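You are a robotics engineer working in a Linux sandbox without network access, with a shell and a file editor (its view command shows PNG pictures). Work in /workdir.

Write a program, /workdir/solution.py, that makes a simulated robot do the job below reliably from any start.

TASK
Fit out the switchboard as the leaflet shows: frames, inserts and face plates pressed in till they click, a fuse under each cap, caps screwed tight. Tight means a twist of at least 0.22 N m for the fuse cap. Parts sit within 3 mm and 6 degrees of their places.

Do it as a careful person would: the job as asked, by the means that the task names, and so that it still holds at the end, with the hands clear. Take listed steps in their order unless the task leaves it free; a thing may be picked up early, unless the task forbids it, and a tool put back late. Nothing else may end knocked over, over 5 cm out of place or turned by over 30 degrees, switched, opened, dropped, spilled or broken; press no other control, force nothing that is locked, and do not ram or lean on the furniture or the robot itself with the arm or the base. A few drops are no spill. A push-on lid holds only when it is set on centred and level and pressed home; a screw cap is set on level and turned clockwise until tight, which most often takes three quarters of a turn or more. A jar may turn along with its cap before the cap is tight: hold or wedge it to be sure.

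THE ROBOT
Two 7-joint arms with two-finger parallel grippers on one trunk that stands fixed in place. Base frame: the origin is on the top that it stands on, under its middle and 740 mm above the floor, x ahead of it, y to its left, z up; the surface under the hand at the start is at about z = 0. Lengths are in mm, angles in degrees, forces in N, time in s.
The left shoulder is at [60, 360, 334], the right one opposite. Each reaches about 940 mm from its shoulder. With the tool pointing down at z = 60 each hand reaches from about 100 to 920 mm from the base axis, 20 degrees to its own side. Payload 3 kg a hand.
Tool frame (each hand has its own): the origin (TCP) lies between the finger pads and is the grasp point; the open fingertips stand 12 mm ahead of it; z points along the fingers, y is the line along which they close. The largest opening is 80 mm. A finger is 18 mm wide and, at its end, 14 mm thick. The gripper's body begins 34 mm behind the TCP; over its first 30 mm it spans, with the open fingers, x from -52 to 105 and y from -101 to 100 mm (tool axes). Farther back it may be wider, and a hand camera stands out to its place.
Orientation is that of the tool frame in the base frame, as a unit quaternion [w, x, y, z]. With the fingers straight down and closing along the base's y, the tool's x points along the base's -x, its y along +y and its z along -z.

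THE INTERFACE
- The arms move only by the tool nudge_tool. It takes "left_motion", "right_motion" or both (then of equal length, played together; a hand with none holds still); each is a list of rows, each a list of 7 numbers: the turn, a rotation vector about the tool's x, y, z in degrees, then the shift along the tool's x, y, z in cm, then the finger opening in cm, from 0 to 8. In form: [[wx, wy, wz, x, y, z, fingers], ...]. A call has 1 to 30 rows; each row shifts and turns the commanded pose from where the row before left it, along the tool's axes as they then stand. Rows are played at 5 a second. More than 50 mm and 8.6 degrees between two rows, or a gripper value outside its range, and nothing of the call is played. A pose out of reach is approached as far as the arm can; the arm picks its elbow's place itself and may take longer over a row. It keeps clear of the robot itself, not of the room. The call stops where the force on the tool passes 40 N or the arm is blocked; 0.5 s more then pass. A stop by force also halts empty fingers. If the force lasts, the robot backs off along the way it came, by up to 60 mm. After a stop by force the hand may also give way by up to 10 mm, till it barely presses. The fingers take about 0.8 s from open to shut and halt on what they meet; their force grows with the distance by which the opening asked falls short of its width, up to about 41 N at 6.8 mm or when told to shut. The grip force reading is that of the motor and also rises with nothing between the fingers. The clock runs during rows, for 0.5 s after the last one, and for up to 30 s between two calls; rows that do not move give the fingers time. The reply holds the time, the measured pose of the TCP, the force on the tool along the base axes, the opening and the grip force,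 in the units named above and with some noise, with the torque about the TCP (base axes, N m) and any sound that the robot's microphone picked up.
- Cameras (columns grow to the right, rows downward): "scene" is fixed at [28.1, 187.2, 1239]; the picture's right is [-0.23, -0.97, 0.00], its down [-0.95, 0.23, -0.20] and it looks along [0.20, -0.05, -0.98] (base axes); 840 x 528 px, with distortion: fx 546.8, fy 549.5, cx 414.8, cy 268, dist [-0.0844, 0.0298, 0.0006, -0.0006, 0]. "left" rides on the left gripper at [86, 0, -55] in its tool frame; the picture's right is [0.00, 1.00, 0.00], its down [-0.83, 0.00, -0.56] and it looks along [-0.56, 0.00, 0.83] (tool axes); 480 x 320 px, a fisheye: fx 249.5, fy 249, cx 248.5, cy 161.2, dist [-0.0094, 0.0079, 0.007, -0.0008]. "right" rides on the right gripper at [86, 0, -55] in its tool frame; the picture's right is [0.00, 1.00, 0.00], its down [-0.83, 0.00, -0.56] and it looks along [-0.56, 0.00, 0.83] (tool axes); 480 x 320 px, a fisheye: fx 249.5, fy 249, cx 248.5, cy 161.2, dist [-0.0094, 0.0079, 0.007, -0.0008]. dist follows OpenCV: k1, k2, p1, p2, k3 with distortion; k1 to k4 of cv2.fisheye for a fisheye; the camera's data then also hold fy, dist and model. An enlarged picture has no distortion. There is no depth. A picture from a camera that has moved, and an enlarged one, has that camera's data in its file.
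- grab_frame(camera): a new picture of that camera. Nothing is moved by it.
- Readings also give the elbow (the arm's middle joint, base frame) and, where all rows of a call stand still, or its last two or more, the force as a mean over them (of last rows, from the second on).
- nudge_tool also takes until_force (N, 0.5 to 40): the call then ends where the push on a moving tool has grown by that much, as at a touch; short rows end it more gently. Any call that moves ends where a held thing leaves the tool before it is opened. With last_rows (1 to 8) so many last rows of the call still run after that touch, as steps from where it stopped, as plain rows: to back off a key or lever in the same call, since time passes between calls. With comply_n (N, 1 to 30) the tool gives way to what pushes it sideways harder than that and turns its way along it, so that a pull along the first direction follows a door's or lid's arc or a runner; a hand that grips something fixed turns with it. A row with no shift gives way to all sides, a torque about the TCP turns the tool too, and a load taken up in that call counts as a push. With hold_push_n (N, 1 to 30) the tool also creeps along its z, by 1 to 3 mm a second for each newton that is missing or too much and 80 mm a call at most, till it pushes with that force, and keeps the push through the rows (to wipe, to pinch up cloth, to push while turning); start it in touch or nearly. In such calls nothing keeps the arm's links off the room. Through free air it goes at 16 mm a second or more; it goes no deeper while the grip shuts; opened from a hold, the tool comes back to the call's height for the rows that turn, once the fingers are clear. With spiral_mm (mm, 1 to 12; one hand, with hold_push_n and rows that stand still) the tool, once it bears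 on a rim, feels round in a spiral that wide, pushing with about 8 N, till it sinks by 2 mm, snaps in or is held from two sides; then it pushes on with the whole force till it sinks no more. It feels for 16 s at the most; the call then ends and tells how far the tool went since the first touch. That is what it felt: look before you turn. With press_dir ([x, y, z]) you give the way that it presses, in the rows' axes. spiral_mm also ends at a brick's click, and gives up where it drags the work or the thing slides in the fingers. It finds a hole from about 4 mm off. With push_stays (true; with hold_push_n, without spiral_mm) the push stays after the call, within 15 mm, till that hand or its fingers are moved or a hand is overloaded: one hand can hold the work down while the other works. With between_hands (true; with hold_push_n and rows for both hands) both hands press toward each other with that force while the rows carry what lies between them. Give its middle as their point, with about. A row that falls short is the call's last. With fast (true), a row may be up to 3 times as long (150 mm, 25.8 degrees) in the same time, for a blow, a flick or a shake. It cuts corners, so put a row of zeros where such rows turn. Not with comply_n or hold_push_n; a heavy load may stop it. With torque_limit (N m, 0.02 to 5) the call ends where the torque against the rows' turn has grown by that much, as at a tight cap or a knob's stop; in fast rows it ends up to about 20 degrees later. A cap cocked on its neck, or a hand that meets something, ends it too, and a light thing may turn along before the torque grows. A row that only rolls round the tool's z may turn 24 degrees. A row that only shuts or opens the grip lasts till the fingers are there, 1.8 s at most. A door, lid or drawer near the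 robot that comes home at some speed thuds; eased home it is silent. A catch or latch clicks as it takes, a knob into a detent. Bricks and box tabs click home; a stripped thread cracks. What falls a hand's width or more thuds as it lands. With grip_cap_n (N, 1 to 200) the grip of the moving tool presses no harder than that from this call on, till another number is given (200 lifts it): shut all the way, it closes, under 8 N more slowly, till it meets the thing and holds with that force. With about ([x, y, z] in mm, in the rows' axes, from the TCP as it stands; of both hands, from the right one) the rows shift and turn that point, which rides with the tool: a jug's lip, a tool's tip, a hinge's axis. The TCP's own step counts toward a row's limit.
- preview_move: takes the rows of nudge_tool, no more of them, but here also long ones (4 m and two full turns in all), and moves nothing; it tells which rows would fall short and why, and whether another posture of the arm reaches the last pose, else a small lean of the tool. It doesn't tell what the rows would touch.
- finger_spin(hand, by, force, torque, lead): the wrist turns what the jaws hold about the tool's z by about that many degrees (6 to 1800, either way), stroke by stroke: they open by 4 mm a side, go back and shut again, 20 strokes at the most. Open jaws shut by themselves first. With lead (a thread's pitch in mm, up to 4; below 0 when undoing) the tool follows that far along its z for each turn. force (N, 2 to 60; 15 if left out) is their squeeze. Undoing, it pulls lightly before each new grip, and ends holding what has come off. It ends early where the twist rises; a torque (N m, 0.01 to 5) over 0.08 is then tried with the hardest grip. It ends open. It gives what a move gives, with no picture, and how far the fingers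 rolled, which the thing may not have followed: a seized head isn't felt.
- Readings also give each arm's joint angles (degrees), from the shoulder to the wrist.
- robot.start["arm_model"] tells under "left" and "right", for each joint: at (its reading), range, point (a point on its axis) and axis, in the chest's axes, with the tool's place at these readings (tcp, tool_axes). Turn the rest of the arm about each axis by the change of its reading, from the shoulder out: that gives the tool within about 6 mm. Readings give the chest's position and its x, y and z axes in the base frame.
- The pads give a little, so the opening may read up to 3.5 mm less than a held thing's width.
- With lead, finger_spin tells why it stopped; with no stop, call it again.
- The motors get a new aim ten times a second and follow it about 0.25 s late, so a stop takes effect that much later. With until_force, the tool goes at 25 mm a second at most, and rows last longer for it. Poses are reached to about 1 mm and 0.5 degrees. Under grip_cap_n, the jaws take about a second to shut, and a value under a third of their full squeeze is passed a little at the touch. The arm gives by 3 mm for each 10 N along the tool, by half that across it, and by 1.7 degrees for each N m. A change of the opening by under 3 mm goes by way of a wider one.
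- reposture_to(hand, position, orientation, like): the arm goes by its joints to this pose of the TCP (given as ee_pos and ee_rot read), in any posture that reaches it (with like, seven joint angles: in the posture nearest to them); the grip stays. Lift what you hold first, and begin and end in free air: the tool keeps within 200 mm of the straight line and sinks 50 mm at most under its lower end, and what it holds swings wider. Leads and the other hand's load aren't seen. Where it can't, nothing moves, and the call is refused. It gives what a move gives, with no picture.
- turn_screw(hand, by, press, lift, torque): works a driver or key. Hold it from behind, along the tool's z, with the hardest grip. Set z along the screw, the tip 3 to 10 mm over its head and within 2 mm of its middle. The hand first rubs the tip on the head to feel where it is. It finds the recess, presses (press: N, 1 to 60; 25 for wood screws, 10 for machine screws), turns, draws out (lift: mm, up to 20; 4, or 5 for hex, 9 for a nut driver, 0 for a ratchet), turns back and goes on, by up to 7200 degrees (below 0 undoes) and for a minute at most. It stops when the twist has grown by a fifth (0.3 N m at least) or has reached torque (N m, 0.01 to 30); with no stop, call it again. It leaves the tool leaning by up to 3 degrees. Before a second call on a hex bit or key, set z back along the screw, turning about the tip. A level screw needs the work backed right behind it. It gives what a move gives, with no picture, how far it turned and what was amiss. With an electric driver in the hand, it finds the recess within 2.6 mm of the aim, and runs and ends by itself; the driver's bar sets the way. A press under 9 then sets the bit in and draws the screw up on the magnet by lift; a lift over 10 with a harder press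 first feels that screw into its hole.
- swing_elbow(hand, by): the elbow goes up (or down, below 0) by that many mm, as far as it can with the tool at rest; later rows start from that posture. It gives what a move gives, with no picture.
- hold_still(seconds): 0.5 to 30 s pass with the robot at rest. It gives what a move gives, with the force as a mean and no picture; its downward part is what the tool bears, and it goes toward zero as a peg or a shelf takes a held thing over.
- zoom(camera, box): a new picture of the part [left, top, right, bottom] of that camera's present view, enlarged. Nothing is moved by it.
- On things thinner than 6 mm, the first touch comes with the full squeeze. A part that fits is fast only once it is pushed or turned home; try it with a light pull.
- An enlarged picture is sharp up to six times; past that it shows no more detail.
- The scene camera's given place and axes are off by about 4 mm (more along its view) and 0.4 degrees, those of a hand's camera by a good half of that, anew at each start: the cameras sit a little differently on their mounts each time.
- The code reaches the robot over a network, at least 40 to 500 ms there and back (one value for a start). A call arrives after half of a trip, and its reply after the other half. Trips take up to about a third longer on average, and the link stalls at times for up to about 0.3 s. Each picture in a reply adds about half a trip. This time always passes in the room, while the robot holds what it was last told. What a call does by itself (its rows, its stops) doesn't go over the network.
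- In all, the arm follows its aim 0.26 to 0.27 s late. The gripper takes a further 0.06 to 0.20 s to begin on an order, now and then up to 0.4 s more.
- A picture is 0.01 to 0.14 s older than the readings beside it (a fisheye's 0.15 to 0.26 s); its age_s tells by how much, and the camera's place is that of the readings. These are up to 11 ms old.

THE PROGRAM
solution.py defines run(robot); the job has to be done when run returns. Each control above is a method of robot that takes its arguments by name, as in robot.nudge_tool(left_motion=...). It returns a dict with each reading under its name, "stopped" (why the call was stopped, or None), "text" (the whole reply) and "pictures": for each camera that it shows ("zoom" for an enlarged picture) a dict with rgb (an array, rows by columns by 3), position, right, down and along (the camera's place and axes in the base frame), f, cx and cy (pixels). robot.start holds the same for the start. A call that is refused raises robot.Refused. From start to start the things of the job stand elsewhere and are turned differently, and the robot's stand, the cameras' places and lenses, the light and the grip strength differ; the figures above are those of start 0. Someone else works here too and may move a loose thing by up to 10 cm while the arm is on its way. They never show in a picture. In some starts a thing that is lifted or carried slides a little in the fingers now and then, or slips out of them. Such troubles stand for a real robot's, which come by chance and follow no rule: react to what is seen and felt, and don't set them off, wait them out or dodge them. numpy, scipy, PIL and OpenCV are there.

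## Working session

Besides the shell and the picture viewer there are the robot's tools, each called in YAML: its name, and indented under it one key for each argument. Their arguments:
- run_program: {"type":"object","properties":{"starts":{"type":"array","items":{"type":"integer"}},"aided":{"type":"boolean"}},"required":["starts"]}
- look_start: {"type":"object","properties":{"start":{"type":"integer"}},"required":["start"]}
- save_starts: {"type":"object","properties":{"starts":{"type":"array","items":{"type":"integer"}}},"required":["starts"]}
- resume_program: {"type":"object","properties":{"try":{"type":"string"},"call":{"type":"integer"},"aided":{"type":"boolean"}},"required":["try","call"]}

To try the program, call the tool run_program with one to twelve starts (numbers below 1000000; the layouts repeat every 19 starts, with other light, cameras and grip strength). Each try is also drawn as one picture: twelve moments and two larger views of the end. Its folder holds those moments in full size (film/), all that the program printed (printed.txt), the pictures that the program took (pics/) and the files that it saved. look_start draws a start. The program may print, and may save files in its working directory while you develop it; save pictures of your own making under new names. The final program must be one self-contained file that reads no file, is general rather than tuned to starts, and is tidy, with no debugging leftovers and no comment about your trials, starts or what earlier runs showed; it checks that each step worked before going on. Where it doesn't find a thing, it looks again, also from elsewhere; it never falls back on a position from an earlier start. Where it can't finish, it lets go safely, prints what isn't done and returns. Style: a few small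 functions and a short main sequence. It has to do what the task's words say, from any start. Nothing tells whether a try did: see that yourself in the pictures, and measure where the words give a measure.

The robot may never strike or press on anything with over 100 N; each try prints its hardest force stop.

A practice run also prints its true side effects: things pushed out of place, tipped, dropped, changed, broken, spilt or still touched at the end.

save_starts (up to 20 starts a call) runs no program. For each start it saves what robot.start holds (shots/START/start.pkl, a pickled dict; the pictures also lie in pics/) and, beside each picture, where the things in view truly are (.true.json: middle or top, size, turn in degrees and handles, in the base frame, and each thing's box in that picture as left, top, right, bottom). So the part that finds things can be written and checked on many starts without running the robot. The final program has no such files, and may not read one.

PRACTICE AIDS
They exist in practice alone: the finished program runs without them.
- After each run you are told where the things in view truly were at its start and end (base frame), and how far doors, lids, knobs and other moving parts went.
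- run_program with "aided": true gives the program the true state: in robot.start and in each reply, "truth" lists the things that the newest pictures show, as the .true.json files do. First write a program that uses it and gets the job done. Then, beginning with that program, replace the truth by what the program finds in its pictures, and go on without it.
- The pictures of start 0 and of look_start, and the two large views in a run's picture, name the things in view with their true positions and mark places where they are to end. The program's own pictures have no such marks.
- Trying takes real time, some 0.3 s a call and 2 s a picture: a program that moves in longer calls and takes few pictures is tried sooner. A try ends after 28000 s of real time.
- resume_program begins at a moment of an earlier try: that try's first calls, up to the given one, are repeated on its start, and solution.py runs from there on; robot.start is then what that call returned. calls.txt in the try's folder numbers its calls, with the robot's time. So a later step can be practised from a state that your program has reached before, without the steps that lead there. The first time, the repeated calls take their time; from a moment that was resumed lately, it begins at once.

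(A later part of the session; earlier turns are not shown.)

run_program:
  starts: [121,123,125,126,127,129,131,135,138,142,145,147]

```text
start 121: the program ran to its end; ended at 2091 s after 1084 calls; force stops 0; side effects: none; picture: runs/048_start121/film.png
truly, at the start (base frame, mm): cartridge fuse middle [228.0, -250.0, 18.0], turned 108.0 degrees; cartridge fuse middle [433.0, -160.0, 18.0], turned 66.0 degrees; black mounting frame middle [327.0, 154.0, 7.0], turned -72.0 degrees; socket insert middle [622.0, -325.0, 13.0], turned 58.0 degrees; socket insert middle [478.0, -97.0, 13.0], turned 141.0 degrees; socket insert middle [215.0, -400.0, 13.0], turned 138.0 degrees; face plate middle [495.0, 60.0, 5.0], turned 6.0 degrees; grey mounting frame middle [314.0, 264.0, 7.0], turned -73.0 degrees; switch insert middle [253.0, -606.0, 13.0], turned -9.0 degrees; pilot lamp middle [497.0, -541.0, 13.0], turned -77.0 degrees; face plate middle [477.0, 270.0, 5.0], turned -112.0 degrees; green mounting frame middle [113.0, 50.0, 7.0], turned 9.0 degrees; blank insert middle [436.0, -508.0, 13.0], turned -9.0 degrees; bell push middle [307.0, -422.0, 13.0], turned -41.0 degrees; blank insert middle [563.0, -469.0, 13.0], turned 86.0 degrees; face plate middle [543.0, 454.0, 5.0], turned 171.0 degrees
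truly, at the end (base frame, mm): cartridge fuse middle [302.0, -237.0, 42.0], turned 108.0 degrees; cartridge fuse middle [378.0, -236.0, 42.0], turned 66.0 degrees; black mounting frame middle [340.0, 28.0, 51.0], turned -90.0 degrees; socket insert middle [340.0, 28.0, 52.0], turned -91.0 degrees; socket insert middle [364.0, 28.0, 52.0], turned 90.0 degrees; socket insert middle [316.0, 28.0, 52.0], turned -90.0 degrees; face plate middle [340.0, 28.0, 57.0], turned -90.0 degrees; grey mounting frame middle [340.0, -58.0, 51.0], turned -90.0 degrees; switch insert middle [364.0, -58.0, 52.0], turned 90.0 degrees; pilot lamp middle [340.0, -58.0, 52.0], turned -90.0 degrees; switch insert middle [316.0, -58.0, 52.0], turned -90.0 degrees; face plate middle [340.0, -58.0, 57.0], turned 90.0 degrees; blank insert middle [364.0, -144.0, 52.0], turned 90.0 degrees; bell push middle [340.0, -144.0, 52.0], turned -89.0 degrees; blank insert middle [316.0, -144.0, 52.0], turned 90.0 degrees; face plate middle [340.0, -144.0, 57.0], turned 90.0 degrees
fitted 19 calls 1083 sim 2091.1 real 1710 cpu 196 rss 521

start 123: the program ran to its end; ended at 2078 s after 1027 calls; force stops 4, the hardest at 46 N; side effects: none; picture: runs/048_start123/film.png
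truly, at the start (base frame, mm): cartridge fuse middle [470.0, -163.0, 18.0], turned 37.0 degrees; cartridge fuse middle [471.0, -254.0, 18.0], turned -7.0 degrees; black mounting frame middle [349.0, 78.0, 7.0], turned -69.0 degrees; socket insert middle [245.0, -453.0, 13.0], turned -107.0 degrees; socket insert middle [180.0, -573.0, 13.0], turned -59.0 degrees; socket insert middle [461.0, -603.0, 13.0], turned 102.0 degrees; face plate middle [497.0, -40.0, 5.0], turned -176.0 degrees; grey mounting frame middle [163.0, 5.0, 7.0], turned -24.0 degrees; switch insert middle [224.0, -248.0, 13.0], turned 144.0 degrees; pilot lamp middle [186.0, -151.0, 13.0], turned 128.0 degrees; switch insert middle [624.0, -554.0, 13.0], turned -179.0 degrees; face plate middle [535.0, 132.0, 5.0], turned 123.0 degrees; green mounting frame middle [105.0, 219.0, 7.0], turned -42.0 degrees; blank insert middle [255.0, -681.0, 13.0], turned -66.0 degrees; bell push middle [163.0, -236.0, 13.0], turned -90.0 degrees; blank insert middle [391.0, -713.0, 13.0], turned 170.0 degrees
truly, at the end (base frame, mm): cartridge fuse middle [301.0, -336.0, 42.0], turned -30.0 degrees; cartridge fuse middle [378.0, -335.0, 42.0], turned -7.0 degrees; black mounting frame middle [340.0, -72.0, 51.0], turned -90.0 degrees; socket insert middle [316.0, -72.0, 52.0], turned 90.0 degrees; socket insert middle [364.0, -72.0, 52.0], turned 90.0 degrees; socket insert middle [340.0, -72.0, 52.0], turned -90.0 degrees; face plate middle [340.0, -72.0, 57.0], turned 90.0 degrees; switch insert middle [364.0, -158.0, 52.0], turned 90.0 degrees; pilot lamp middle [340.0, -158.0, 52.0], turned 90.0 degrees; switch insert middle [316.0, -158.0, 52.0], turned -90.0 degrees; face plate middle [340.0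, -158.0, 57.0], turned -90.0 degrees; blank insert middle [364.0, -244.0, 52.0], turned -90.0 degrees; bell push middle [340.0, -244.0, 52.0], turned -90.0 degrees; blank insert middle [316.0, -244.0, 52.0], turned 90.0 degrees; face plate middle [340.0, -244.0, 57.0], turned 90.0 degrees; fuse cap middle [302.0, -336.0, 49.0], turned 118.0 degrees
fitted 19 calls 1026 sim 2077.9 real 1757 cpu 134 rss 520

start 125: the program ran to its end; ended at 1850 s after 1021 calls; force stops 1, the hardest at 40 N; side effects: none; picture: runs/048_start125/film.png
truly, at the start (base frame, mm): cartridge fuse middle [493.0, 204.0, 18.0], turned 68.0 degrees; cartridge fuse middle [525.0, 49.0, 18.0], turned -177.0 degrees; black mounting frame middle [114.0, 491.0, 7.0], turned -180.0 degrees; socket insert middle [445.0, 231.0, 13.0], turned -128.0 degrees; socket insert middle [454.0, -140.0, 13.0], turned 126.0 degrees; socket insert middle [526.0, -201.0, 13.0], turned -53.0 degrees; face plate middle [471.0, 441.0, 5.0], turned -89.0 degrees; grey mounting frame middle [234.0, 707.0, 7.0], turned -110.0 degrees; switch insert middle [184.0, -255.0, 13.0], turned 10.0 degrees; pilot lamp middle [164.0, 110.0, 13.0], turned -112.0 degrees; switch insert middle [268.0, -26.0, 13.0], turned -53.0 degrees; face plate middle [493.0, 549.0, 5.0], turned -107.0 degrees; green mounting frame middle [276.0, 482.0, 7.0], turned 104.0 degrees; blank insert middle [286.0, -130.0, 13.0], turned -143.0 degrees; bell push middle [101.0, -12.0, 13.0], turned 82.0 degrees; blank insert middle [397.0, -110.0, 13.0], turned -102.0 degrees
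truly, at the end (base frame, mm): cartridge fuse middle [302.0, 64.0, 42.0], turned 67.0 degrees; cartridge fuse middle [378.0, 64.0, 42.0], turned -177.0 degrees; black mounting frame middle [340.0, 328.0, 51.0], turned -90.0 degrees; socket insert middle [364.0, 328.0, 52.0], turned -90.0 degrees; socket insert middle [340.0, 328.0, 52.0], turned -90.0 degrees; socket insert middle [316.0, 328.0, 52.0], turned 89.0 degrees; face plate middle [340.0, 328.0, 57.0], turned -90.0 degrees; grey mounting frame middle [340.0, 242.0, 51.0], turned 90.0 degrees; switch insert middle [316.0, 242.0, 52.0], turned 90.0 degrees; pilot lamp middle [340.0, 242.0, 52.0], turned -91.0 degrees; switch insert middle [364.0, 242.0, 52.0], turned 90.0 degrees; face plate middle [340.0, 242.0, 57.0], turned -90.0 degrees; green mounting frame middle [340.0, 156.0, 51.0], turned -90.0 degrees; blank insert middle [316.0, 156.0, 52.0], turned -90.0 degrees; bell push middle [340.0, 156.0, 52.0], turned -90.0 degrees; blank insert middle [364.0, 156.0, 52.0], turned -90.0 degrees
fitted 19 calls 1021 sim 1850.2 real 1640 cpu 109 rss 510

start 126: the program ran to its end; ended at 2038 s after 1118 calls; force stops 1, the hardest at 40 N; side effects: none; picture: runs/048_start126/film.png
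truly, at the start (base frame, mm): cartridge fuse middle [475.0, 198.0, 18.0], turned -135.0 degrees; cartridge fuse middle [398.0, 243.0, 18.0], turned -155.0 degrees; black mounting frame middle [205.0, 447.0, 7.0], turned 39.0 degrees; socket insert middle [111.0, 39.0, 13.0], turned -161.0 degrees; socket insert middle [500.0, -212.0, 13.0], turned 175.0 degrees; socket insert middle [441.0, 132.0, 13.0], turned 32.0 degrees; face plate middle [411.0, 372.0, 5.0], turned -119.0 degrees; grey mounting frame middle [96.0, 625.0, 7.0], turned 98.0 degrees; switch insert middle [398.0, -184.0, 13.0], turned -73.0 degrees; pilot lamp middle [235.0, -115.0, 13.0], turned 62.0 degrees; switch insert middle [489.0, -330.0, 13.0], turned -144.0 degrees; face plate middle [558.0, 472.0, 5.0], turned -90.0 degrees; green mounting frame middle [82.0, 223.0, 7.0], turned -9.0 degrees; blank insert middle [83.0, -32.0, 13.0], turned 45.0 degrees; bell push middle [147.0, -181.0, 13.0], turned 19.0 degrees; blank insert middle [186.0, 127.0, 13.0], turned 165.0 degrees
truly, at the end (base frame, mm): cartridge fuse middle [328.0, 15.0, 42.0], turned -179.0 degrees; cartridge fuse middle [252.0, 15.0, 42.0], turned 160.0 degrees; black mounting frame middle [290.0, 278.0, 51.0], turned 90.0 degrees; socket insert middle [290.0, 278.0, 52.0], turned 90.0 degrees; socket insert middle [266.0, 278.0, 52.0], turned -90.0 degrees; socket insert middle [314.0, 278.0, 52.0], turned 90.0 degrees; face plate middle [290.0, 278.0, 57.0], turned -90.0 degrees; grey mounting frame middle [290.0, 192.0, 51.0], turned -90.0 degrees; switch insert middle [314.0, 192.0, 52.0], turned -90.0 degrees; pilot lamp middle [290.0, 192.0, 52.0], turned -90.0 degrees; switch insert middle [266.0, 192.0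, 52.0], turned -91.0 degrees; face plate middle [290.0, 192.0, 57.0], turned -90.0 degrees; green mounting frame middle [290.0, 106.0, 51.0], turned 90.0 degrees; blank insert middle [266.0, 106.0, 52.0], turned -90.0 degrees; bell push middle [290.0, 106.0, 52.0], turned 89.0 degrees; blank insert middle [314.0, 106.0, 52.0], turned -90.0 degrees
fitted 19 calls 1118 sim 2038.0 real 1756 cpu 133 rss 490

start 127: the program ran to its end; ended at 1539 s after 875 calls; force stops 0; side effects: none; picture: runs/048_start127/film.png
truly, at the start (base frame, mm): cartridge fuse middle [552.0, -499.0, 18.0], turned -86.0 degrees; cartridge fuse middle [226.0, -370.0, 18.0], turned 177.0 degrees; black mounting frame middle [328.0, 203.0, 7.0], turned -58.0 degrees; socket insert middle [178.0, -204.0, 13.0], turned 32.0 degrees; socket insert middle [331.0, -591.0, 13.0], turned -178.0 degrees; socket insert middle [410.0, -444.0, 13.0], turned -149.0 degrees; face plate middle [485.0, 125.0, 5.0], turned -88.0 degrees; grey mounting frame middle [246.0, 314.0, 7.0], turned 74.0 degrees; switch insert middle [486.0, -173.0, 13.0], turned 122.0 degrees; pilot lamp middle [216.0, -456.0, 13.0], turned -85.0 degrees; switch insert middle [485.0, -482.0, 13.0], turned 111.0 degrees; face plate middle [494.0, 222.0, 5.0], turned -93.0 degrees; green mounting frame middle [360.0, 431.0, 7.0], turned -11.0 degrees; blank insert middle [464.0, -109.0, 13.0], turned 149.0 degrees; bell push middle [308.0, -518.0, 13.0], turned 61.0 degrees; blank insert middle [210.0, -268.0, 13.0], turned -82.0 degrees
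truly, at the end (base frame, mm): cartridge fuse middle [302.0, -235.0, 42.0], turned -147.0 degrees; black mounting frame middle [340.0, 28.0, 51.0], turned -90.0 degrees; socket insert middle [364.0, 28.0, 52.0], turned 90.0 degrees; socket insert middle [316.0, 28.0, 52.0], turned -91.0 degrees; socket insert middle [340.0, 28.0, 52.0], turned -90.0 degrees; face plate middle [340.0, 28.0, 57.0], turned -90.0 degrees; grey mounting frame middle [340.0, -58.0, 51.0], turned 90.0 degrees; switch insert middle [364.0, -58.0, 52.0], turned 90.0 degrees; pilot lamp middle [340.0, -58.0, 52.0], turned 90.0 degrees; switch insert middle [316.0, -58.0, 52.0], turned -90.0 degrees; face plate middle [340.0, -58.0, 57.0], turned -90.0 degrees; green mounting frame middle [340.0, -144.0, 51.0], turned -90.0 degrees; blank insert middle [364.0, -144.0, 52.0], turned -90.0 degrees; bell push middle [340.0, -144.0, 52.0], turned 90.0 degrees; blank insert middle [316.0, -144.0, 52.0], turned -90.0 degrees; face plate middle [340.0, -144.0, 57.0], turned -90.0 degrees
fitted 19 calls 875 sim 1538.5 real 1358 cpu 105 rss 492

start 129: the program ran to its end; ended at 1628 s after 869 calls; force stops 0; side effects: none; picture: runs/048_start129/film.png
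truly, at the start (base frame, mm): cartridge fuse middle [260.0, -230.0, 18.0], turned -134.0 degrees; cartridge fuse middle [250.0, 250.0, 18.0], turned -103.0 degrees; socket insert middle [161.0, 56.0, 13.0], turned -144.0 degrees; socket insert middle [453.0, -276.0, 13.0], turned -56.0 degrees; socket insert middle [375.0, -132.0, 13.0], turned -80.0 degrees; face plate middle [487.0, 346.0, 5.0], turned -14.0 degrees; grey mounting frame middle [331.0, 542.0, 7.0], turned -69.0 degrees; switch insert middle [124.0, -80.0, 13.0], turned 55.0 degrees; pilot lamp middle [476.0, 151.0, 13.0], turned -106.0 degrees; switch insert middle [290.0, -145.0, 13.0], turned 15.0 degrees; face plate middle [581.0, 493.0, 5.0], turned 55.0 degrees; green mounting frame middle [164.0, 223.0, 7.0], turned -25.0 degrees; blank insert middle [442.0, -141.0, 13.0], turned 145.0 degrees; bell push middle [280.0, -80.0, 13.0], turned 177.0 degrees; blank insert middle [507.0, 46.0, 13.0], turned -93.0 degrees; face plate middle [637.0, 643.0, 5.0], turned -55.0 degrees
truly, at the end (base frame, mm): cartridge fuse middle [301.0, 64.0, 42.0], turned -89.0 degrees; socket insert middle [364.0, 328.0, 52.0], turned 90.0 degrees; socket insert middle [316.0, 328.0, 52.0], turned 90.0 degrees; socket insert middle [340.0, 328.0, 52.0], turned -90.0 degrees; face plate middle [340.0, 328.0, 57.0], turned -90.0 degrees; grey mounting frame middle [340.0, 242.0, 51.0], turned 90.0 degrees; switch insert middle [316.0, 242.0, 52.0], turned 90.0 degrees; pilot lamp middle [340.0, 242.0, 52.0], turned -90.0 degrees; switch insert middle [364.0, 242.0, 52.0], turned 90.0 degrees; face plate middle [340.0, 242.0, 57.0], turned 90.0 degrees; blank insert middle [316.0, 156.0, 52.0], turned 90.0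 degrees; bell push middle [340.0, 156.0, 52.0], turned -89.0 degrees; blank insert middle [364.0, 156.0, 52.0], turned -90.0 degrees; face plate middle [340.0, 156.0, 57.0], turned -90.0 degrees; fuse cap middle [378.0, 64.0, 49.0], turned 78.0 degrees; fuse cap middle [302.0, 64.0, 49.0], turned 71.0 degrees
fitted 19 calls 869 sim 1627.9 real 1418 cpu 88 rss 481

start 131: the program ran to its end; ended at 1594 s after 877 calls; force stops 0; side effects: none; picture: runs/048_start131/film.png
truly, at the start (base frame, mm): cartridge fuse middle [302.0, -441.0, 18.0], turned -96.0 degrees; cartridge fuse middle [157.0, -215.0, 18.0], turned -123.0 degrees; black mounting frame middle [158.0, 163.0, 7.0], turned -80.0 degrees; socket insert middle [211.0, 15.0, 13.0], turned 151.0 degrees; socket insert middle [325.0, -359.0, 13.0], turned -110.0 degrees; socket insert middle [182.0, -447.0, 13.0], turned 170.0 degrees; face plate middle [489.0, -96.0, 5.0], turned 15.0 degrees; grey mounting frame middle [310.0, 364.0, 7.0], turned -64.0 degrees; switch insert middle [571.0, -366.0, 13.0], turned 16.0 degrees; pilot lamp middle [248.0, -444.0, 13.0], turned -115.0 degrees; switch insert middle [336.0, -512.0, 13.0], turned 119.0 degrees; face plate middle [371.0, 191.0, 5.0], turned -108.0 degrees; green mounting frame middle [151.0, -146.0, 7.0], turned 90.0 degrees; blank insert middle [372.0, -433.0, 13.0], turned 121.0 degrees; bell push middle [174.0, -551.0, 13.0], turned 86.0 degrees; blank insert middle [373.0, -585.0, 13.0], turned -33.0 degrees
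truly, at the end (base frame, mm): cartridge fuse middle [302.0, -236.0, 42.0], turned 9.0 degrees; black mounting frame middle [340.0, 28.0, 51.0], turned -90.0 degrees; socket insert middle [364.0, 28.0, 52.0], turned 90.0 degrees; socket insert middle [340.0, 28.0, 52.0], turned -91.0 degrees; socket insert middle [316.0, 28.0, 52.0], turned 90.0 degrees; face plate middle [340.0, 28.0, 57.0], turned -90.0 degrees; switch insert middle [364.0, -58.0, 52.0], turned 90.0 degrees; pilot lamp middle [340.0, -58.0, 52.0], turned 90.0 degrees; switch insert middle [316.0, -58.0, 52.0], turned -90.0 degrees; face plate middle [340.0, -58.0, 57.0], turned 90.0 degrees; blank insert middle [364.0, -144.0, 52.0], turned 90.0 degrees; bell push middle [340.0, -144.0, 52.0], turned 90.0 degrees; blank insert middle [316.0, -144.0, 52.0], turned 90.0 degrees; face plate middle [340.0, -144.0, 57.0], turned -90.0 degrees; fuse cap middle [378.0, -236.0, 49.0], turned -58.0 degrees; fuse cap middle [302.0, -236.0, 49.0], turned 62.0 degrees
fitted 19 calls 876 sim 1593.5 real 1386 cpu 106 rss 481

start 135: the program ran to its end; ended at 1565 s after 816 calls; force stops 0; side effects: none; picture: runs/048_start135/film.png
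truly, at the start (base frame, mm): cartridge fuse middle [399.0, -197.0, 18.0], turned -97.0 degrees; cartridge fuse middle [292.0, -184.0, 18.0], turned 59.0 degrees; socket insert middle [341.0, -291.0, 13.0], turned 100.0 degrees; socket insert middle [188.0, -189.0, 13.0], turned 86.0 degrees; socket insert middle [445.0, -290.0, 13.0], turned 45.0 degrees; face plate middle [481.0, 151.0, 5.0], turned 10.0 degrees; grey mounting frame middle [437.0, 334.0, 7.0], turned -92.0 degrees; switch insert middle [423.0, -431.0, 13.0], turned 175.0 degrees; pilot lamp middle [210.0, 46.0, 13.0], turned 33.0 degrees; switch insert middle [481.0, -384.0, 13.0], turned -172.0 degrees; face plate middle [486.0, 463.0, 5.0], turned -118.0 degrees; green mounting frame middle [131.0, 70.0, 7.0], turned -173.0 degrees; blank insert middle [501.0, 15.0, 13.0], turned -135.0 degrees; bell push middle [212.0, -21.0, 13.0], turned 107.0 degrees; blank insert middle [124.0, -167.0, 13.0], turned 98.0 degrees; face plate middle [410.0, 606.0, 5.0], turned -81.0 degrees
truly, at the end (base frame, mm): cartridge fuse middle [301.0, -36.0, 42.0], turned -97.0 degrees; cartridge fuse middle [378.0, -36.0, 42.0], turned 59.0 degrees; socket insert middle [340.0, 228.0, 52.0], turned 90.0 degrees; socket insert middle [364.0, 228.0, 52.0], turned 90.0 degrees; socket insert middle [316.0, 228.0, 52.0], turned 90.0 degrees; face plate middle [340.0, 228.0, 57.0], turned -90.0 degrees; grey mounting frame middle [340.0, 142.0, 51.0], turned -90.0 degrees; switch insert middle [316.0, 142.0, 52.0], turned -90.0 degrees; pilot lamp middle [340.0, 142.0, 52.0], turned 90.0 degrees; switch insert middle [364.0, 142.0, 52.0], turned -90.0 degrees; face plate middle [340.0, 142.0, 57.0], turned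 -90.0 degrees; blank insert middle [364.0, 56.0, 52.0], turned -90.0 degrees; bell push middle [340.0, 56.0, 52.0], turned 90.0 degrees; blank insert middle [316.0, 56.0, 52.0], turned 90.0 degrees; face plate middle [340.0, 56.0, 57.0], turned -90.0 degrees; fuse cap middle [378.0, -36.0, 49.0], turned 72.0 degrees
fitted 19 calls 815 sim 1564.4 real 1335 cpu 77 rss 521

start 138: the program ran to its end; ended at 2041 s after 1156 calls; force stops 2, the hardest at 40 N; side effects: none; picture: runs/048_start138/film.png
truly, at the start (base frame, mm): cartridge fuse middle [458.0, 65.0, 18.0], turned 111.0 degrees; cartridge fuse middle [276.0, 14.0, 18.0], turned -82.0 degrees; black mounting frame middle [108.0, 544.0, 7.0], turned 99.0 degrees; socket insert middle [493.0, -155.0, 13.0], turned 121.0 degrees; socket insert middle [113.0, 104.0, 13.0], turned -48.0 degrees; socket insert middle [319.0, -231.0, 13.0], turned 166.0 degrees; face plate middle [490.0, 234.0, 5.0], turned -171.0 degrees; grey mounting frame middle [182.0, 683.0, 7.0], turned -37.0 degrees; switch insert middle [413.0, -160.0, 13.0], turned -128.0 degrees; pilot lamp middle [403.0, -23.0, 13.0], turned -121.0 degrees; switch insert middle [526.0, 12.0, 13.0], turned -156.0 degrees; face plate middle [438.0, 548.0, 5.0], turned -84.0 degrees; green mounting frame middle [280.0, 498.0, 7.0], turned -25.0 degrees; blank insert middle [173.0, -276.0, 13.0], turned -26.0 degrees; bell push middle [502.0, -241.0, 13.0], turned -165.0 degrees; blank insert middle [585.0, -135.0, 13.0], turned 122.0 degrees
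truly, at the end (base frame, mm): cartridge fuse middle [378.0, 65.0, 42.0], turned 86.0 degrees; cartridge fuse middle [302.0, 65.0, 42.0], turned -82.0 degrees; black mounting frame middle [340.0, 328.0, 51.0], turned -90.0 degrees; socket insert middle [340.0, 328.0, 52.0], turned -89.0 degrees; socket insert middle [364.0, 328.0, 52.0], turned -90.0 degrees; face plate middle [340.0, 328.0, 57.0], turned 90.0 degrees; grey mounting frame middle [340.0, 242.0, 51.0], turned -90.0 degrees; switch insert middle [316.0, 242.0, 52.0], turned -90.0 degrees; pilot lamp middle [340.0, 242.0, 52.0], turned -90.0 degrees; switch insert middle [364.0, 242.0, 52.0], turned -90.0 degrees; face plate middle [340.0, 242.0, 57.0], turned -90.0 degrees; green mounting frame middle [340.0, 156.0, 51.0], turned -90.0 degrees; blank insert middle [316.0, 156.0, 52.0], turned 90.0 degrees; bell push middle [340.0, 156.0, 52.0], turned -90.0 degrees; blank insert middle [364.0, 156.0, 52.0], turned 90.0 degrees; face plate middle [340.0, 156.0, 57.0], turned 90.0 degrees
fitted 19 calls 1156 sim 2040.7 real 1827 cpu 168 rss 540

start 142: the program ran to its end; ended at 1587 s after 904 calls; force stops 0; side effects: none; picture: runs/048_start142/film.png
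truly, at the start (base frame, mm): cartridge fuse middle [470.0, -163.0, 18.0], turned 37.0 degrees; cartridge fuse middle [471.0, -254.0, 18.0], turned -7.0 degrees; black mounting frame middle [348.0, 78.0, 7.0], turned -69.0 degrees; socket insert middle [245.0, -453.0, 13.0], turned -107.0 degrees; socket insert middle [181.0, -573.0, 13.0], turned -59.0 degrees; socket insert middle [461.0, -603.0, 13.0], turned 102.0 degrees; face plate middle [497.0, -40.0, 5.0], turned -176.0 degrees; grey mounting frame middle [163.0, 5.0, 7.0], turned -24.0 degrees; switch insert middle [224.0, -248.0, 13.0], turned 144.0 degrees; pilot lamp middle [186.0, -151.0, 13.0], turned 128.0 degrees; switch insert middle [624.0, -553.0, 13.0], turned -179.0 degrees; face plate middle [535.0, 132.0, 5.0], turned 123.0 degrees; green mounting frame middle [105.0, 219.0, 7.0], turned -42.0 degrees; blank insert middle [255.0, -681.0, 13.0], turned -66.0 degrees; bell push middle [163.0, -236.0, 13.0], turned -90.0 degrees; blank insert middle [391.0, -713.0, 13.0], turned 170.0 degrees
truly, at the end (base frame, mm): cartridge fuse middle [302.0, -337.0, 42.0], turned -8.0 degrees; cartridge fuse middle [379.0, -336.0, 42.0], turned 38.0 degrees; black mounting frame middle [340.0, -72.0, 51.0], turned -90.0 degrees; socket insert middle [316.0, -72.0, 52.0], turned 90.0 degrees; socket insert middle [364.0, -72.0, 52.0], turned -90.0 degrees; socket insert middle [340.0, -72.0, 52.0], turned -90.0 degrees; face plate middle [340.0, -72.0, 57.0], turned 90.0 degrees; switch insert middle [364.0, -158.0, 52.0], turned 90.0 degrees; pilot lamp middle [340.0, -158.0, 52.0], turned 90.0 degrees; switch insert middle [316.0, -158.0, 52.0], turned 91.0 degrees; face plate middle [340.0,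 -158.0, 57.0], turned -90.0 degrees; blank insert middle [364.0, -244.0, 52.0], turned -90.0 degrees; bell push middle [340.0, -244.0, 52.0], turned -90.0 degrees; blank insert middle [316.0, -244.0, 52.0], turned 91.0 degrees; face plate middle [340.0, -244.0, 57.0], turned 90.0 degrees; fuse cap middle [302.0, -336.0, 49.0], turned 76.0 degrees
fitted 19 calls 902 sim 1586.8 real 1390 cpu 97 rss 506

start 145: the program ran to its end; ended at 2084 s after 1194 calls; force stops 2, the hardest at 40 N; side effects: none; picture: runs/048_start145/film.png
truly, at the start (base frame, mm): cartridge fuse middle [475.0, 198.0, 18.0], turned -135.0 degrees; cartridge fuse middle [398.0, 242.0, 18.0], turned -155.0 degrees; black mounting frame middle [206.0, 447.0, 7.0], turned 39.0 degrees; socket insert middle [111.0, 39.0, 13.0], turned -161.0 degrees; socket insert middle [500.0, -212.0, 13.0], turned 175.0 degrees; socket insert middle [441.0, 132.0, 13.0], turned 32.0 degrees; face plate middle [411.0, 372.0, 5.0], turned -119.0 degrees; grey mounting frame middle [97.0, 625.0, 7.0], turned 98.0 degrees; switch insert middle [398.0, -184.0, 13.0], turned -73.0 degrees; pilot lamp middle [235.0, -115.0, 13.0], turned 62.0 degrees; switch insert middle [489.0, -330.0, 13.0], turned -144.0 degrees; face plate middle [558.0, 472.0, 5.0], turned -90.0 degrees; green mounting frame middle [82.0, 223.0, 7.0], turned -9.0 degrees; blank insert middle [83.0, -32.0, 13.0], turned 44.0 degrees; bell push middle [147.0, -181.0, 13.0], turned 19.0 degrees; blank insert middle [186.0, 127.0, 13.0], turned 165.0 degrees
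truly, at the end (base frame, mm): cartridge fuse middle [328.0, 13.0, 42.0], turned 179.0 degrees; cartridge fuse middle [252.0, 14.0, 42.0], turned 161.0 degrees; black mounting frame middle [290.0, 278.0, 51.0], turned -90.0 degrees; socket insert middle [290.0, 278.0, 52.0], turned 90.0 degrees; socket insert middle [266.0, 278.0, 52.0], turned -90.0 degrees; socket insert middle [314.0, 278.0, 52.0], turned 90.0 degrees; face plate middle [290.0, 278.0, 57.0], turned -90.0 degrees; grey mounting frame middle [290.0, 192.0, 51.0], turned -90.0 degrees; switch insert middle [314.0, 192.0, 52.0], turned -90.0 degrees; pilot lamp middle [290.0, 192.0, 52.0], turned 90.0 degrees; switch insert middle [266.0, 192.0, 52.0], turned -91.0 degrees; face plate middle [290.0, 192.0, 57.0], turned -90.0 degrees; green mounting frame middle [290.0, 106.0, 51.0], turned 90.0 degrees; blank insert middle [266.0, 106.0, 52.0], turned -91.0 degrees; bell push middle [290.0, 106.0, 52.0], turned 90.0 degrees; blank insert middle [314.0, 106.0, 52.0], turned -90.0 degrees
fitted 19 calls 1193 sim 2084.1 real 1769 cpu 180 rss 534

start 147: the program ran to its end; ended at 1914 s after 966 calls; force stops 1, the hardest at 40 N; side effects: none; picture: runs/048_start147/film.png
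truly, at the start (base frame, mm): cartridge fuse middle [227.0, -163.0, 18.0], turned -107.0 degrees; cartridge fuse middle [162.0, 30.0, 18.0], turned 147.0 degrees; black mounting frame middle [426.0, 517.0, 7.0], turned 98.0 degrees; socket insert middle [463.0, 76.0, 13.0], turned 180.0 degrees; socket insert middle [519.0, -278.0, 13.0], turned 128.0 degrees; socket insert middle [266.0, -248.0, 13.0], turned -170.0 degrees; face plate middle [518.0, 420.0, 5.0], turned -95.0 degrees; grey mounting frame middle [123.0, 517.0, 7.0], turned -31.0 degrees; switch insert middle [329.0, -217.0, 13.0], turned -48.0 degrees; pilot lamp middle [214.0, -55.0, 13.0], turned -89.0 degrees; switch insert middle [382.0, -225.0, 13.0], turned 91.0 degrees; face plate middle [666.0, 513.0, 5.0], turned 79.0 degrees; green mounting frame middle [124.0, 680.0, 7.0], turned -97.0 degrees; blank insert middle [400.0, -138.0, 13.0], turned -107.0 degrees; bell push middle [185.0, 97.0, 13.0], turned -149.0 degrees; blank insert middle [543.0, -182.0, 13.0], turned -23.0 degrees
truly, at the end (base frame, mm): cartridge fuse middle [302.0, 64.0, 42.0], turned -62.0 degrees; cartridge fuse middle [379.0, 64.0, 42.0], turned -174.0 degrees; black mounting frame middle [340.0, 328.0, 51.0], turned 90.0 degrees; socket insert middle [364.0, 328.0, 52.0], turned -90.0 degrees; socket insert middle [316.0, 328.0, 52.0], turned -90.0 degrees; socket insert middle [340.0, 328.0, 52.0], turned -90.0 degrees; face plate middle [340.0, 328.0, 57.0], turned -90.0 degrees; grey mounting frame middle [340.0, 242.0, 51.0], turned -90.0 degrees; switch insert middle [364.0, 242.0, 52.0], turned 90.0 degrees; pilot lamp middle [340.0, 242.0, 52.0], turned -90.0 degrees; switch insert middle [316.0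, 242.0, 52.0], turned 90.0 degrees; face plate middle [340.0, 242.0, 57.0], turned -90.0 degrees; green mounting frame middle [340.0, 156.0, 51.0], turned 90.0 degrees; blank insert middle [364.0, 156.0, 52.0], turned -90.0 degrees; bell push middle [340.0, 156.0, 52.0], turned -90.0 degrees; blank insert middle [316.0, 156.0, 52.0], turned 90.0 degrees
fitted 19 calls 966 sim 1914.0 real 1551 cpu 105 rss 494
```

```bash
cd /workdir; for d in runs/048_*; do echo "== $d"; grep -E "PRINT|DRAG|passed its|REFUSED" $d/log.txt | cut -c1-170 | awk '{k=$0; print}' | head -30; done; ls runs/048_start121/film | head -20
```

```text
== runs/048_start121
[153  269.4] PRINT the green frame slipped out of the fingers; trying again
[273  480.9] PRINT the socket slipped out of the fingers; trying again
[302  537.9] PRINT something is in the way of the right hand; trying again
[326  593.7] PRINT something is in the way of the left hand; trying again
[639 1153.7] REFUSED reposture_to it found no way there; nothing moved [array([  26.3,   21.7,  -55.3,  159.2, -113.8,  -19.2,   39.1])] [ 34.07   8.34 -29.88 161.87 -57.
[646 1164.3] PRINT something is in the way of the right hand; trying again
[790 1412.8] PRINT this plate does not fit; trying again
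[1002 1860.0] PRINT the cap slipped out of the fingers; trying again
== runs/048_start123
[206  374.6] REFUSED reposture_to it found no way there; nothing moved [array([ -22.6,   19.4,  -52.8,  160.3, -116.5,  -17.1,   12.4])] [  5.85  11.54 -21.9  156.56 -58.
[210  382.6] PRINT the socket slipped out of the fingers; trying again
[389  733.2]     nudge_ r until_=6 rel [-0.1  0.1 10.8] F [0.3, -0.6, -0.6] w 30.1 row 19: F passed its limit at 40 N heard: snap
[476  897.8] PRINT the switch is not where it was seen; trying again
[570 1072.5] PRINT the bell push slipped out of the fingers; trying again
[748 1413.2] PRINT this plate does not fit; trying again
[907 1708.4]     nudge_ r spiral=3 rel [-0.1 -0.6  5.8] F [-1.3, 0.7, 0.9] w 32.5 row 5: F passed its limit at 46 N  went: [-0.4, -1.2, -5.9]
[920 1745.0]     finger r by=1223.2624227535073 rel [ 0.5 -0.7  4.6] F [0.9, -1.9, 0.0] w 33.6 [ 51.   6. -38. 168.  30.   8.  72.] F passed its limit at 44 N (the re fin
[932 1795.2]     finger r by=917.2624227535067 rel [ 0.6 -0.6  0.7] F [-0.5, -0.4, 0.3] w 33.5 [ 65.  11. -48. 165.  50.  11.  97.] F passed its limit at 40 N (the re fin
== runs/048_start125
[344  580.9]     nudge_ l until_=6 rel [-0.1  0.6 13.2] F [1.1, 0.4, 0.1] w 30.6 row 20: F passed its limit at 40 N heard: snap
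[394  665.7] PRINT the switch is not where it was seen; trying again
[640 1075.7] PRINT this plate does not fit; trying again
[722 1217.0] PRINT the plate does not go in; trying again
[759 1283.9] PRINT this plate does not fit; trying again
== runs/048_start126
[386  652.1] PRINT what looked like a switch is a blank; trying again
[431  727.4] PRINT the pilot lamp is not where it was seen; trying again
[654 1099.1]     nudge_ l until_=6 rel [-0.3  0.1 13.4] F [-0.6, -0.3, 2.3] w 30.3 row 19: F passed its limit at 40 N heard: snap
[802 1357.8] PRINT this plate does not fit; trying again
== runs/048_start127
[578  894.8] PRINT this plate does not fit; trying again
== runs/048_start129
[491  837.1] PRINT the blank is not where it was seen; trying again
[621 1060.1] PRINT this plate does not fit; trying again
== runs/048_start131
[439  717.2] REFUSED reposture_to it found no way there; nothing moved [array([ -27.8,   14.5,  -48.9,  164.7, -116.9,  -12.3,   45.4])] [  3.3    4.66 -22.63 164.66 -57.
[533  877.4] PRINT this plate does not fit; trying again
== runs/048_start135
[538  918.6] PRINT this plate does not fit; trying again
[612 1057.5] REFUSED reposture_to it found no way there; nothing moved [array([ -0.1, -20. ,   0. ,  99.9,   0.2,  85.1,  -0.2])] [ 65.02  24.84  13.15 129.58 -12.29  26.
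== runs/048_start138
[ 92  161.3] PRINT the black frame is not where it was seen; trying again
[671 1062.6] PRINT this plate does not fit; trying again
[673 1067.0] PRINT the plate slipped out of the fingers; trying again
[719 1152.0] PRINT this plate does not fit; trying again
[739 1185.7] PRINT the plate slipped out of the fingers; trying again
[980 1613.5] PRINT something is in the way of the left hand; trying again
[1141 2004.2]     nudge_ l until_=6 rel [ 0.8  0.5 17.8] F [0.1, 0.1, 0.5] w 7.2 row 16: F passed its limit at 40 N
[1153 2035.1]     nudge_ l until_=6 rel [ 1.5  0.1 17.9] F [0.1, 0.0, 0.6] w 7.5 row 16: F passed its limit at 40 N
== runs/048_start142
[202  325.2] REFUSED reposture_to it found no way there; nothing moved [array([ -16.8,   15.1,  -54.9,  155.8, -140.5,  -19.5,   40.1])] [ 13.74   9.23 -27.87 154.48 -70.
[635 1005.1] PRINT this plate does not fit; trying again
[675 1070.5] REFUSED reposture_to it found no way there; nothing moved [array([  0.3, -19.9,  -0.3,  99.9,   0. ,  85.2,   0.1])] [ 64.6   24.67  13.38 129.93 -12.48  26.
== runs/048_start145
[170  291.8] REFUSED reposture_to it found no way there; nothing moved [array([  1.1, -20.1,  -0.8, 100.2,  -0.4,  84.8,   0. ])] [ 41.43  36.08  42.76 126.68 -55.41  28.
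[181  308.9]     repost r [249.4, 41.3, 102.0] F [-5.4, 6.6, 4.5] w 65.3 stopped: F passed its limit at 40 
[181  308.9] PRINT the right arm was stopped: stopped (right hand): the force on the tool passed its limit at 40 N (the readings are from after the stop); the commanded p
[183  312.4] PRINT the green frame slipped out of the fingers; trying again
[265  448.8] PRINT the socket is not between the fingers; trying again
[406  663.2] PRINT what looked like a switch is a blank; trying again
[827 1337.3] PRINT this plate does not fit; trying again
[1190 2078.4]     nudge_ l until_=6 rel [ 0.4 -0.2 18.1] F [1.1, 0.6, 0.4] w 8.4 row 16: F passed its limit at 40 N
== runs/048_start147
[498  885.0] PRINT the blank slipped out of the fingers; trying again
[638 1154.0] PRINT this plate does not fit; trying again
[951 1873.4]     nudge_ l until_=6 rel [-0.9 -1.4 18.2] F [-0.5, 0.2, -0.5] w 7.6 row 16: F passed its limit at 40 N
00_0s.png
01_45s.png
02_122s.png
03_196s.png
04_309s.png
05_477s.png
06_733s.png
07_907s.png
08_1120s.png
09_1378s.png
10_1880s.png
11_2091s.png
```

View /workdir/runs/048_start123/film.png

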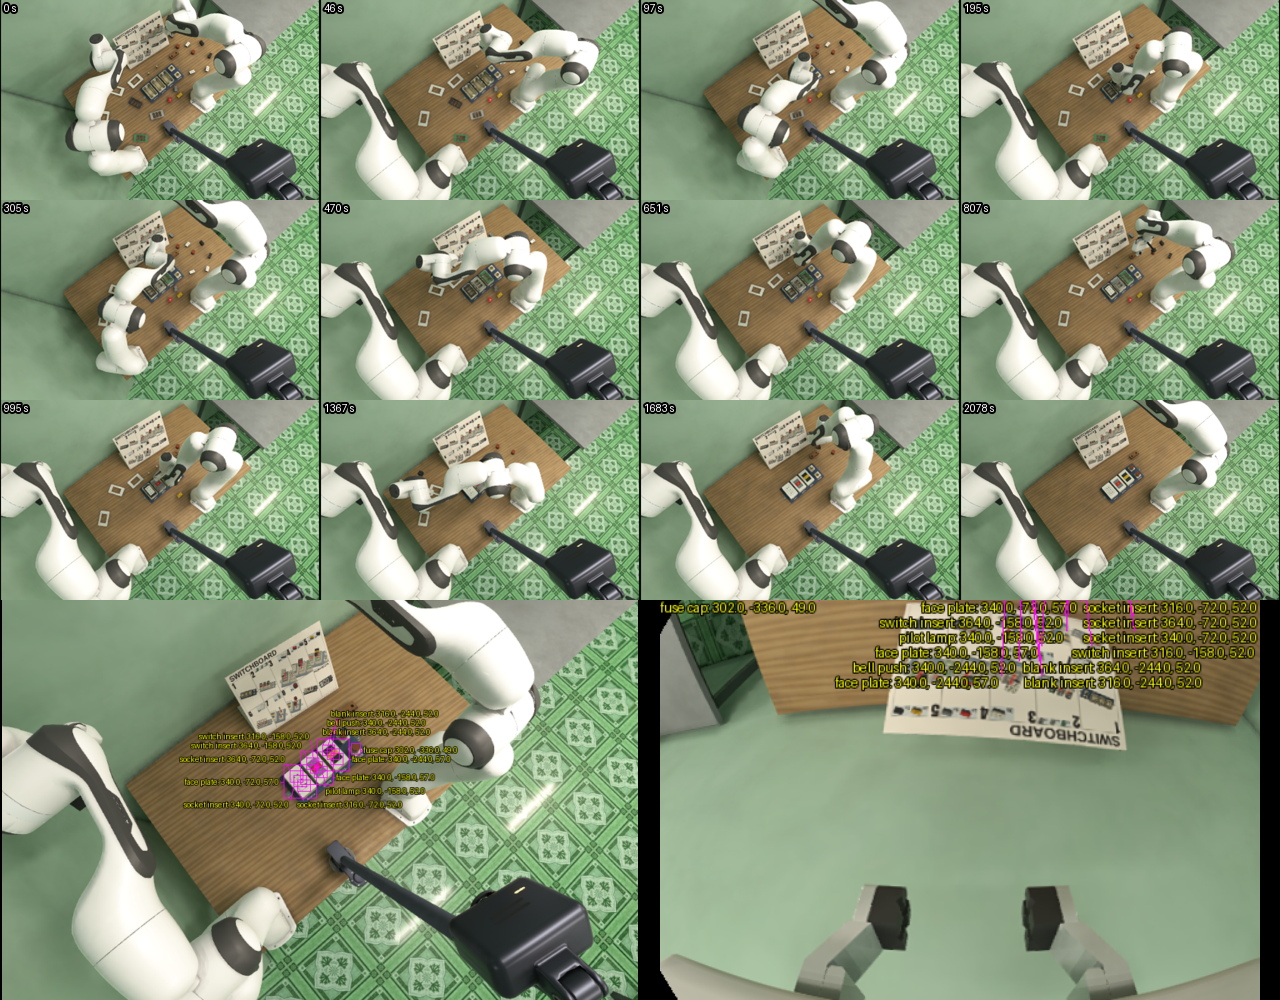

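```bash
cd /workdir; dev/log 048_start145 160 186 | cut -c1-250; echo; dev/log 048_start126 150 200 | cut -c1-200 | grep -v colour | head -30; echo; dev/log 048_start123 900 950 | cut -c1-330; echo; dev/log 048_start138 1125 1160 | cut -c1-260
```

```text
168 found green frame [82. 224.7 0. 0. 0. 80.9] score 0.64 [-0.29 -0.64 -0.18 0.18 nan]
168 grasp right cost 35 w 56 68 STAGE z [0.02 0.13 -0.99] hover 55 [41. 36. 43. 127. -55. 28. 46.] cpu 8.6
170 REFUSED reposture_to it found no way there; nothing moved [array([1.1, -20.1, -0.8, 100.2, -0.4, 84.8, 0.])] [41.43 36.08 42.76 126.68 -55.41 28.34 46.] [76.86 192.58 70.07]
173 measure green frame [0.78 -1.39 -0. -0. 0. -0.15] sup 0.79
175 nudge_ r until_=5 [78.1, 190.8, 16.2] F [-0.2, -0.8, 0.5] w 67.8 
178 nudge_ r until_=20 [78.7, 190.3, 69.8] F [2.6, -1.8, -2.1] w 55.6 
179 plan down cpu 0.3 [33. 19. -4. 142. -11. 12. 40.]
181 repost r [249.4, 41.3, 102.0] F [-5.4, 6.6, 4.5] w 65.3 stopped: F passed its limit at 40 
181 PRINT the right arm was stopped: stopped (right hand): the force on the tool passed its limit at 40 N (the readings are from after the stop); the commanded pose is now the measured one; 
181 plan down cpu 0.3 [7. 25. 15. 129. 1. 30. -114.]
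182 repost r [278.4, 0.3, 91.3] F [-0.5, 0.5, -0.1] w 0.3 stopped: the held thing left the t
183 PRINT the green frame slipped out of the fingers; trying again
184 RECOVER green frame [293.2 28.1 74.7 3.1 4.8 59.5]

152 measure grey frame [-0.56 -0.31 -0. -0.02 0.02 0.14] sup 0.65
152 seat [0.83 1.11 0.06 -0.15 0.01 0.38] level 58.6
154 nudge_ r until_=5 rel [-0. 0.1 9.5] F [0.7, -0.5, -0.9] w 27.2 
155 repost r rel [0.1 -0.1 8.5] F [0.2, 0.2, -0.2] w 27.2 
156 repost r rel [0.1 0.4 4.8] F [0.0, -0.2, -0.3] w 27.2 
157 nudge_ r until_=8 rel [-0. 0.2 0.1] F [-1.1, -1.6, -1.1] w 27.2 row 6: F changed by as much as was heard: snap
158 nudge_ r rel [-0.3 1.1 1.1] F [0.5, -0.3, 0.7] w 35.0 
158 STEP green frame (0, -86, 44) rss 350
171 found green frame [84. 223.3 0. 0. 0. 80.] score 0.60 [-0.31 -0.48 -0.08 0.17 nan]
171 grasp right cost 35 w 56 68 STAGE z [0.02 0.13 -0.99] hover 55 [40. 37. 44. 127. -57. 29. 48.] cpu 9.4
175 measure green frame [-0.91 0.37 0. 0. -0. 1.13] sup 0.79
177 nudge_ r until_=5 [78.5, 192.5, 15.8] F [0.3, 0.4, 0.3] w 68.1 
180 nudge_ r until_=20 [82.4, 189.5, 69.0] F [7.8, -1.6, -4.6] w 55.4 
181 plan down cpu 0.3 [6. 28. 14. 124. -0. 32. -116.]
187 measure green frame [-3.64 -1.3 0. 0.01 0.02 0.01] sup 0.33
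187 measure green frame [0.21 -0.22 6.81 0.06 12.49 -0.32] sup 0.51
187 measure green frame [-12.47 -0.11 2.56 -0. 18.45 -0.16] sup 0.50
189 nudge_ r until_=4 [583.1, -162.9, 18.5] F [-0.1, 0.3, -0.1] w 55.4 row 9: F changed by as much as was
190 nudge_ r until_=3 [583.2, -162.9, 18.5] F [-0.6, 0.2, 1.7] w 55.4 row 3: F changed by as much as was
192 set down [550. -130. 0. -0. 0. 135.] UNSURE
192 RECOVER green frame [550. -130. 0. -0. 0. 135.]

902 measure cap [-1.26 -0.23 -0. -0.01 -0.03 0.] sup 0.62
902 seat [-0.39 -0.23 0.01 -0. 0.01 -0.05] level 58.7
904 nudge_ r until_=5 rel [0.2 0.3 14.1] F [-0.1, 0.5, -0.1] w 32.5 
905 repost r rel [0.1 0.3 14.2] F [-0.2, -0.1, -0.3] w 32.5 
906 repost r rel [0.3 0.5 11.9] F [-6.4, -0.1, 18.6] w 32.5 
907 nudge_ r spiral=3 rel [-0.1 -0.6 5.8] F [-1.3, 0.7, 0.9] w 32.5 row 5: F passed its limit at 46 N went: [-0.4, -1.2, -5.9]
908 nudge_ r until_=8 rel [-0.2 -0.6 5.8] F [-2.2, 0.3, 3.3] w 32.4 row 2: F changed by as much as was
909 nudge_ r rel [-0.1 -0.6 5.7] F [0.1, 0.2, -0.4] w 40.4 
913 nudge_ r until_=6 rel [1.6 0.7 23.6] F [0.4, -0.4, 0.4] w 7.6 row 11: F changed by as much as wa
913 touch cap 6.0 
918 nudge_ r until_=5 rel [0. 0. 6.5] F [0.5, -0.5, 0.5] w 44.2 
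919 repost r rel [0.8 -0.3 6.] F [-0.1, 0.3, 0.5] w 44.2 
920 finger r by=1223.2624227535073 rel [0.5 -0.7 4.6] F [0.9, -1.9, 0.0] w 33.6 [51. 6. -38. 168. 30. 8. 72.] F passed its limit at 44 N (the re fingers rolled: 305.0 strokes: 3
924 nudge_ r until_=6 rel [1.8 0. 21.9] F [0.3, 0.7, 0.9] w 8.1 row 12: F changed by as much as wa
924 touch cap 4.3 
930 nudge_ r until_=5 rel [0.9 -0.5 4.1] F [0.3, -0.4, 0.4] w 44.1 
931 repost r rel [0.6 0.1 4.] F [0.0, -1.0, 0.4] w 44.1 
932 finger r by=917.2624227535067 rel [0.6 -0.6 0.7] F [-0.5, -0.4, 0.3] w 33.5 [65. 11. -48. 165. 50. 11. 97.] F passed its limit at 40 N (the re fingers rolled: 510.0 strokes: 4
936 nudge_ r until_=6 rel [1. -0.7 18.7] F [0.4, 0.5, 1.0] w 6.9 row 14: F changed by as much as wa
936 touch cap 1.1 
937 nudge_ r rel [-0.1 -0.2 23.4] F [-0.3, 0.4, -0.5] w 6.9 
938 nudge_ r rel [-0.1 -0.2 23.3] F [0.4, 0.5, 0.1] w 44.0 
939 repost r rel [0. -0.3 23.4] F [-0.4, -0.3, -0.4] w 44.0 
940 repost r rel [1. -0.3 23.2] F [-0.3, 0.6, 0.7] w 44.0 
941 repost r rel [1. -0.1 23.2] F [0.5, 0.7, 0.9] w 44.0 
942 nudge_ r until_=5 rel [-0.1 0.8 1.7] F [-0.9, 0.2, -0.2] w 44.0 
943 repost r rel [0.7 0.2 0.5] F [1.0, 0.0, -0.4] w 44.0 
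944 finger r by=341.26242275350876 rel [0.3 -0.6 0.6] F [-0.4, 0.5, 0.5] w 51.0 [60. 10. -44. 166. 44. 10. -7.] the twist at the wrist rose to the fingers rolled: 306.0 strokes: 6
948 nudge_ r until_=6 rel [0.8 0.3 17.5] F [0.6, -0.4, 0.0] w 7.1 row 16: F changed by as much as wa
948 touch cap -0.1 
948 STEP cap (-38, -178.1, 34) rss 520

1125 nudge_ l until_=8 rel [0.1 -0.7 6.3] F [-0.3, 1.2, 0.9] w 32.9 row 5: F changed by as much as was
1126 nudge_ l rel [0.4 0.3 6.5] F [-0.2, 0.9, 0.1] w 40.8 
1130 nudge_ l until_=6 rel [-0.1 -1.1 23.7] F [0.1, -0.4, 2.6] w 7.1 row 10: F changed by as much as wa
1130 touch cap 6.0 
1135 nudge_ l until_=5 rel [-0.3 0.7 7.] F [0.3, 0.0, -1.4] w 43.9 
1136 repost l rel [0.1 -0.6 6.] F [0.3, 0.0, 0.4] w 43.9 
1137 finger l by=1233.2048263327906 rel [-0.6 -1.4 1.1] F [-0.1, 0.0, -0.6] w 51.3 [-16. 24. 55. 153. -59. 23. -195.] fingers rolled: 1090.0 strokes: 7
1141 nudge_ l until_=6 rel [0.8 0.5 17.8] F [0.1, 0.1, 0.5] w 7.2 row 16: F passed its limit at 40 N
1141 touch cap 0.1 
1142 nudge_ l rel [0.5 1.2 21.6] F [-0.1, 0.6, -0.4] w 7.2 
1143 nudge_ l rel [0.5 1.3 21.5] F [-0.8, 0.9, 0.0] w 44.0 
1144 repost l rel [0.5 1. 21.7] F [-0.1, -0.1, 0.3] w 44.0 
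1145 repost l rel [0.4 0.9 21.6] F [0.5, -0.2, 0.1] w 44.0 
1146 repost l rel [0.4 -0. 21.3] F [-0.2, -0.4, -0.8] w 44.0 
1147 nudge_ l until_=5 rel [0.4 -0.8 0.9] F [0.1, 0.9, 0.0] w 44.0 
1148 repost l rel [-0.1 -0.5 -0.2] F [0.2, 0.1, 0.3] w 44.0 
1149 finger l by=171.2048263327921 rel [0.4 -0.9 0.] F [-0.8, 0.3, -0.3] w 50.8 [-22. 28. 59. 152. -64. 27. -53.] the twist at the wrist rose to the fingers rolled: 2.0 strokes: 2
1153 nudge_ l until_=6 rel [1.5 0.1 17.9] F [0.1, 0.0, 0.6] w 7.5 row 16: F passed its limit at 40 N
1153 touch cap 0.2 
```

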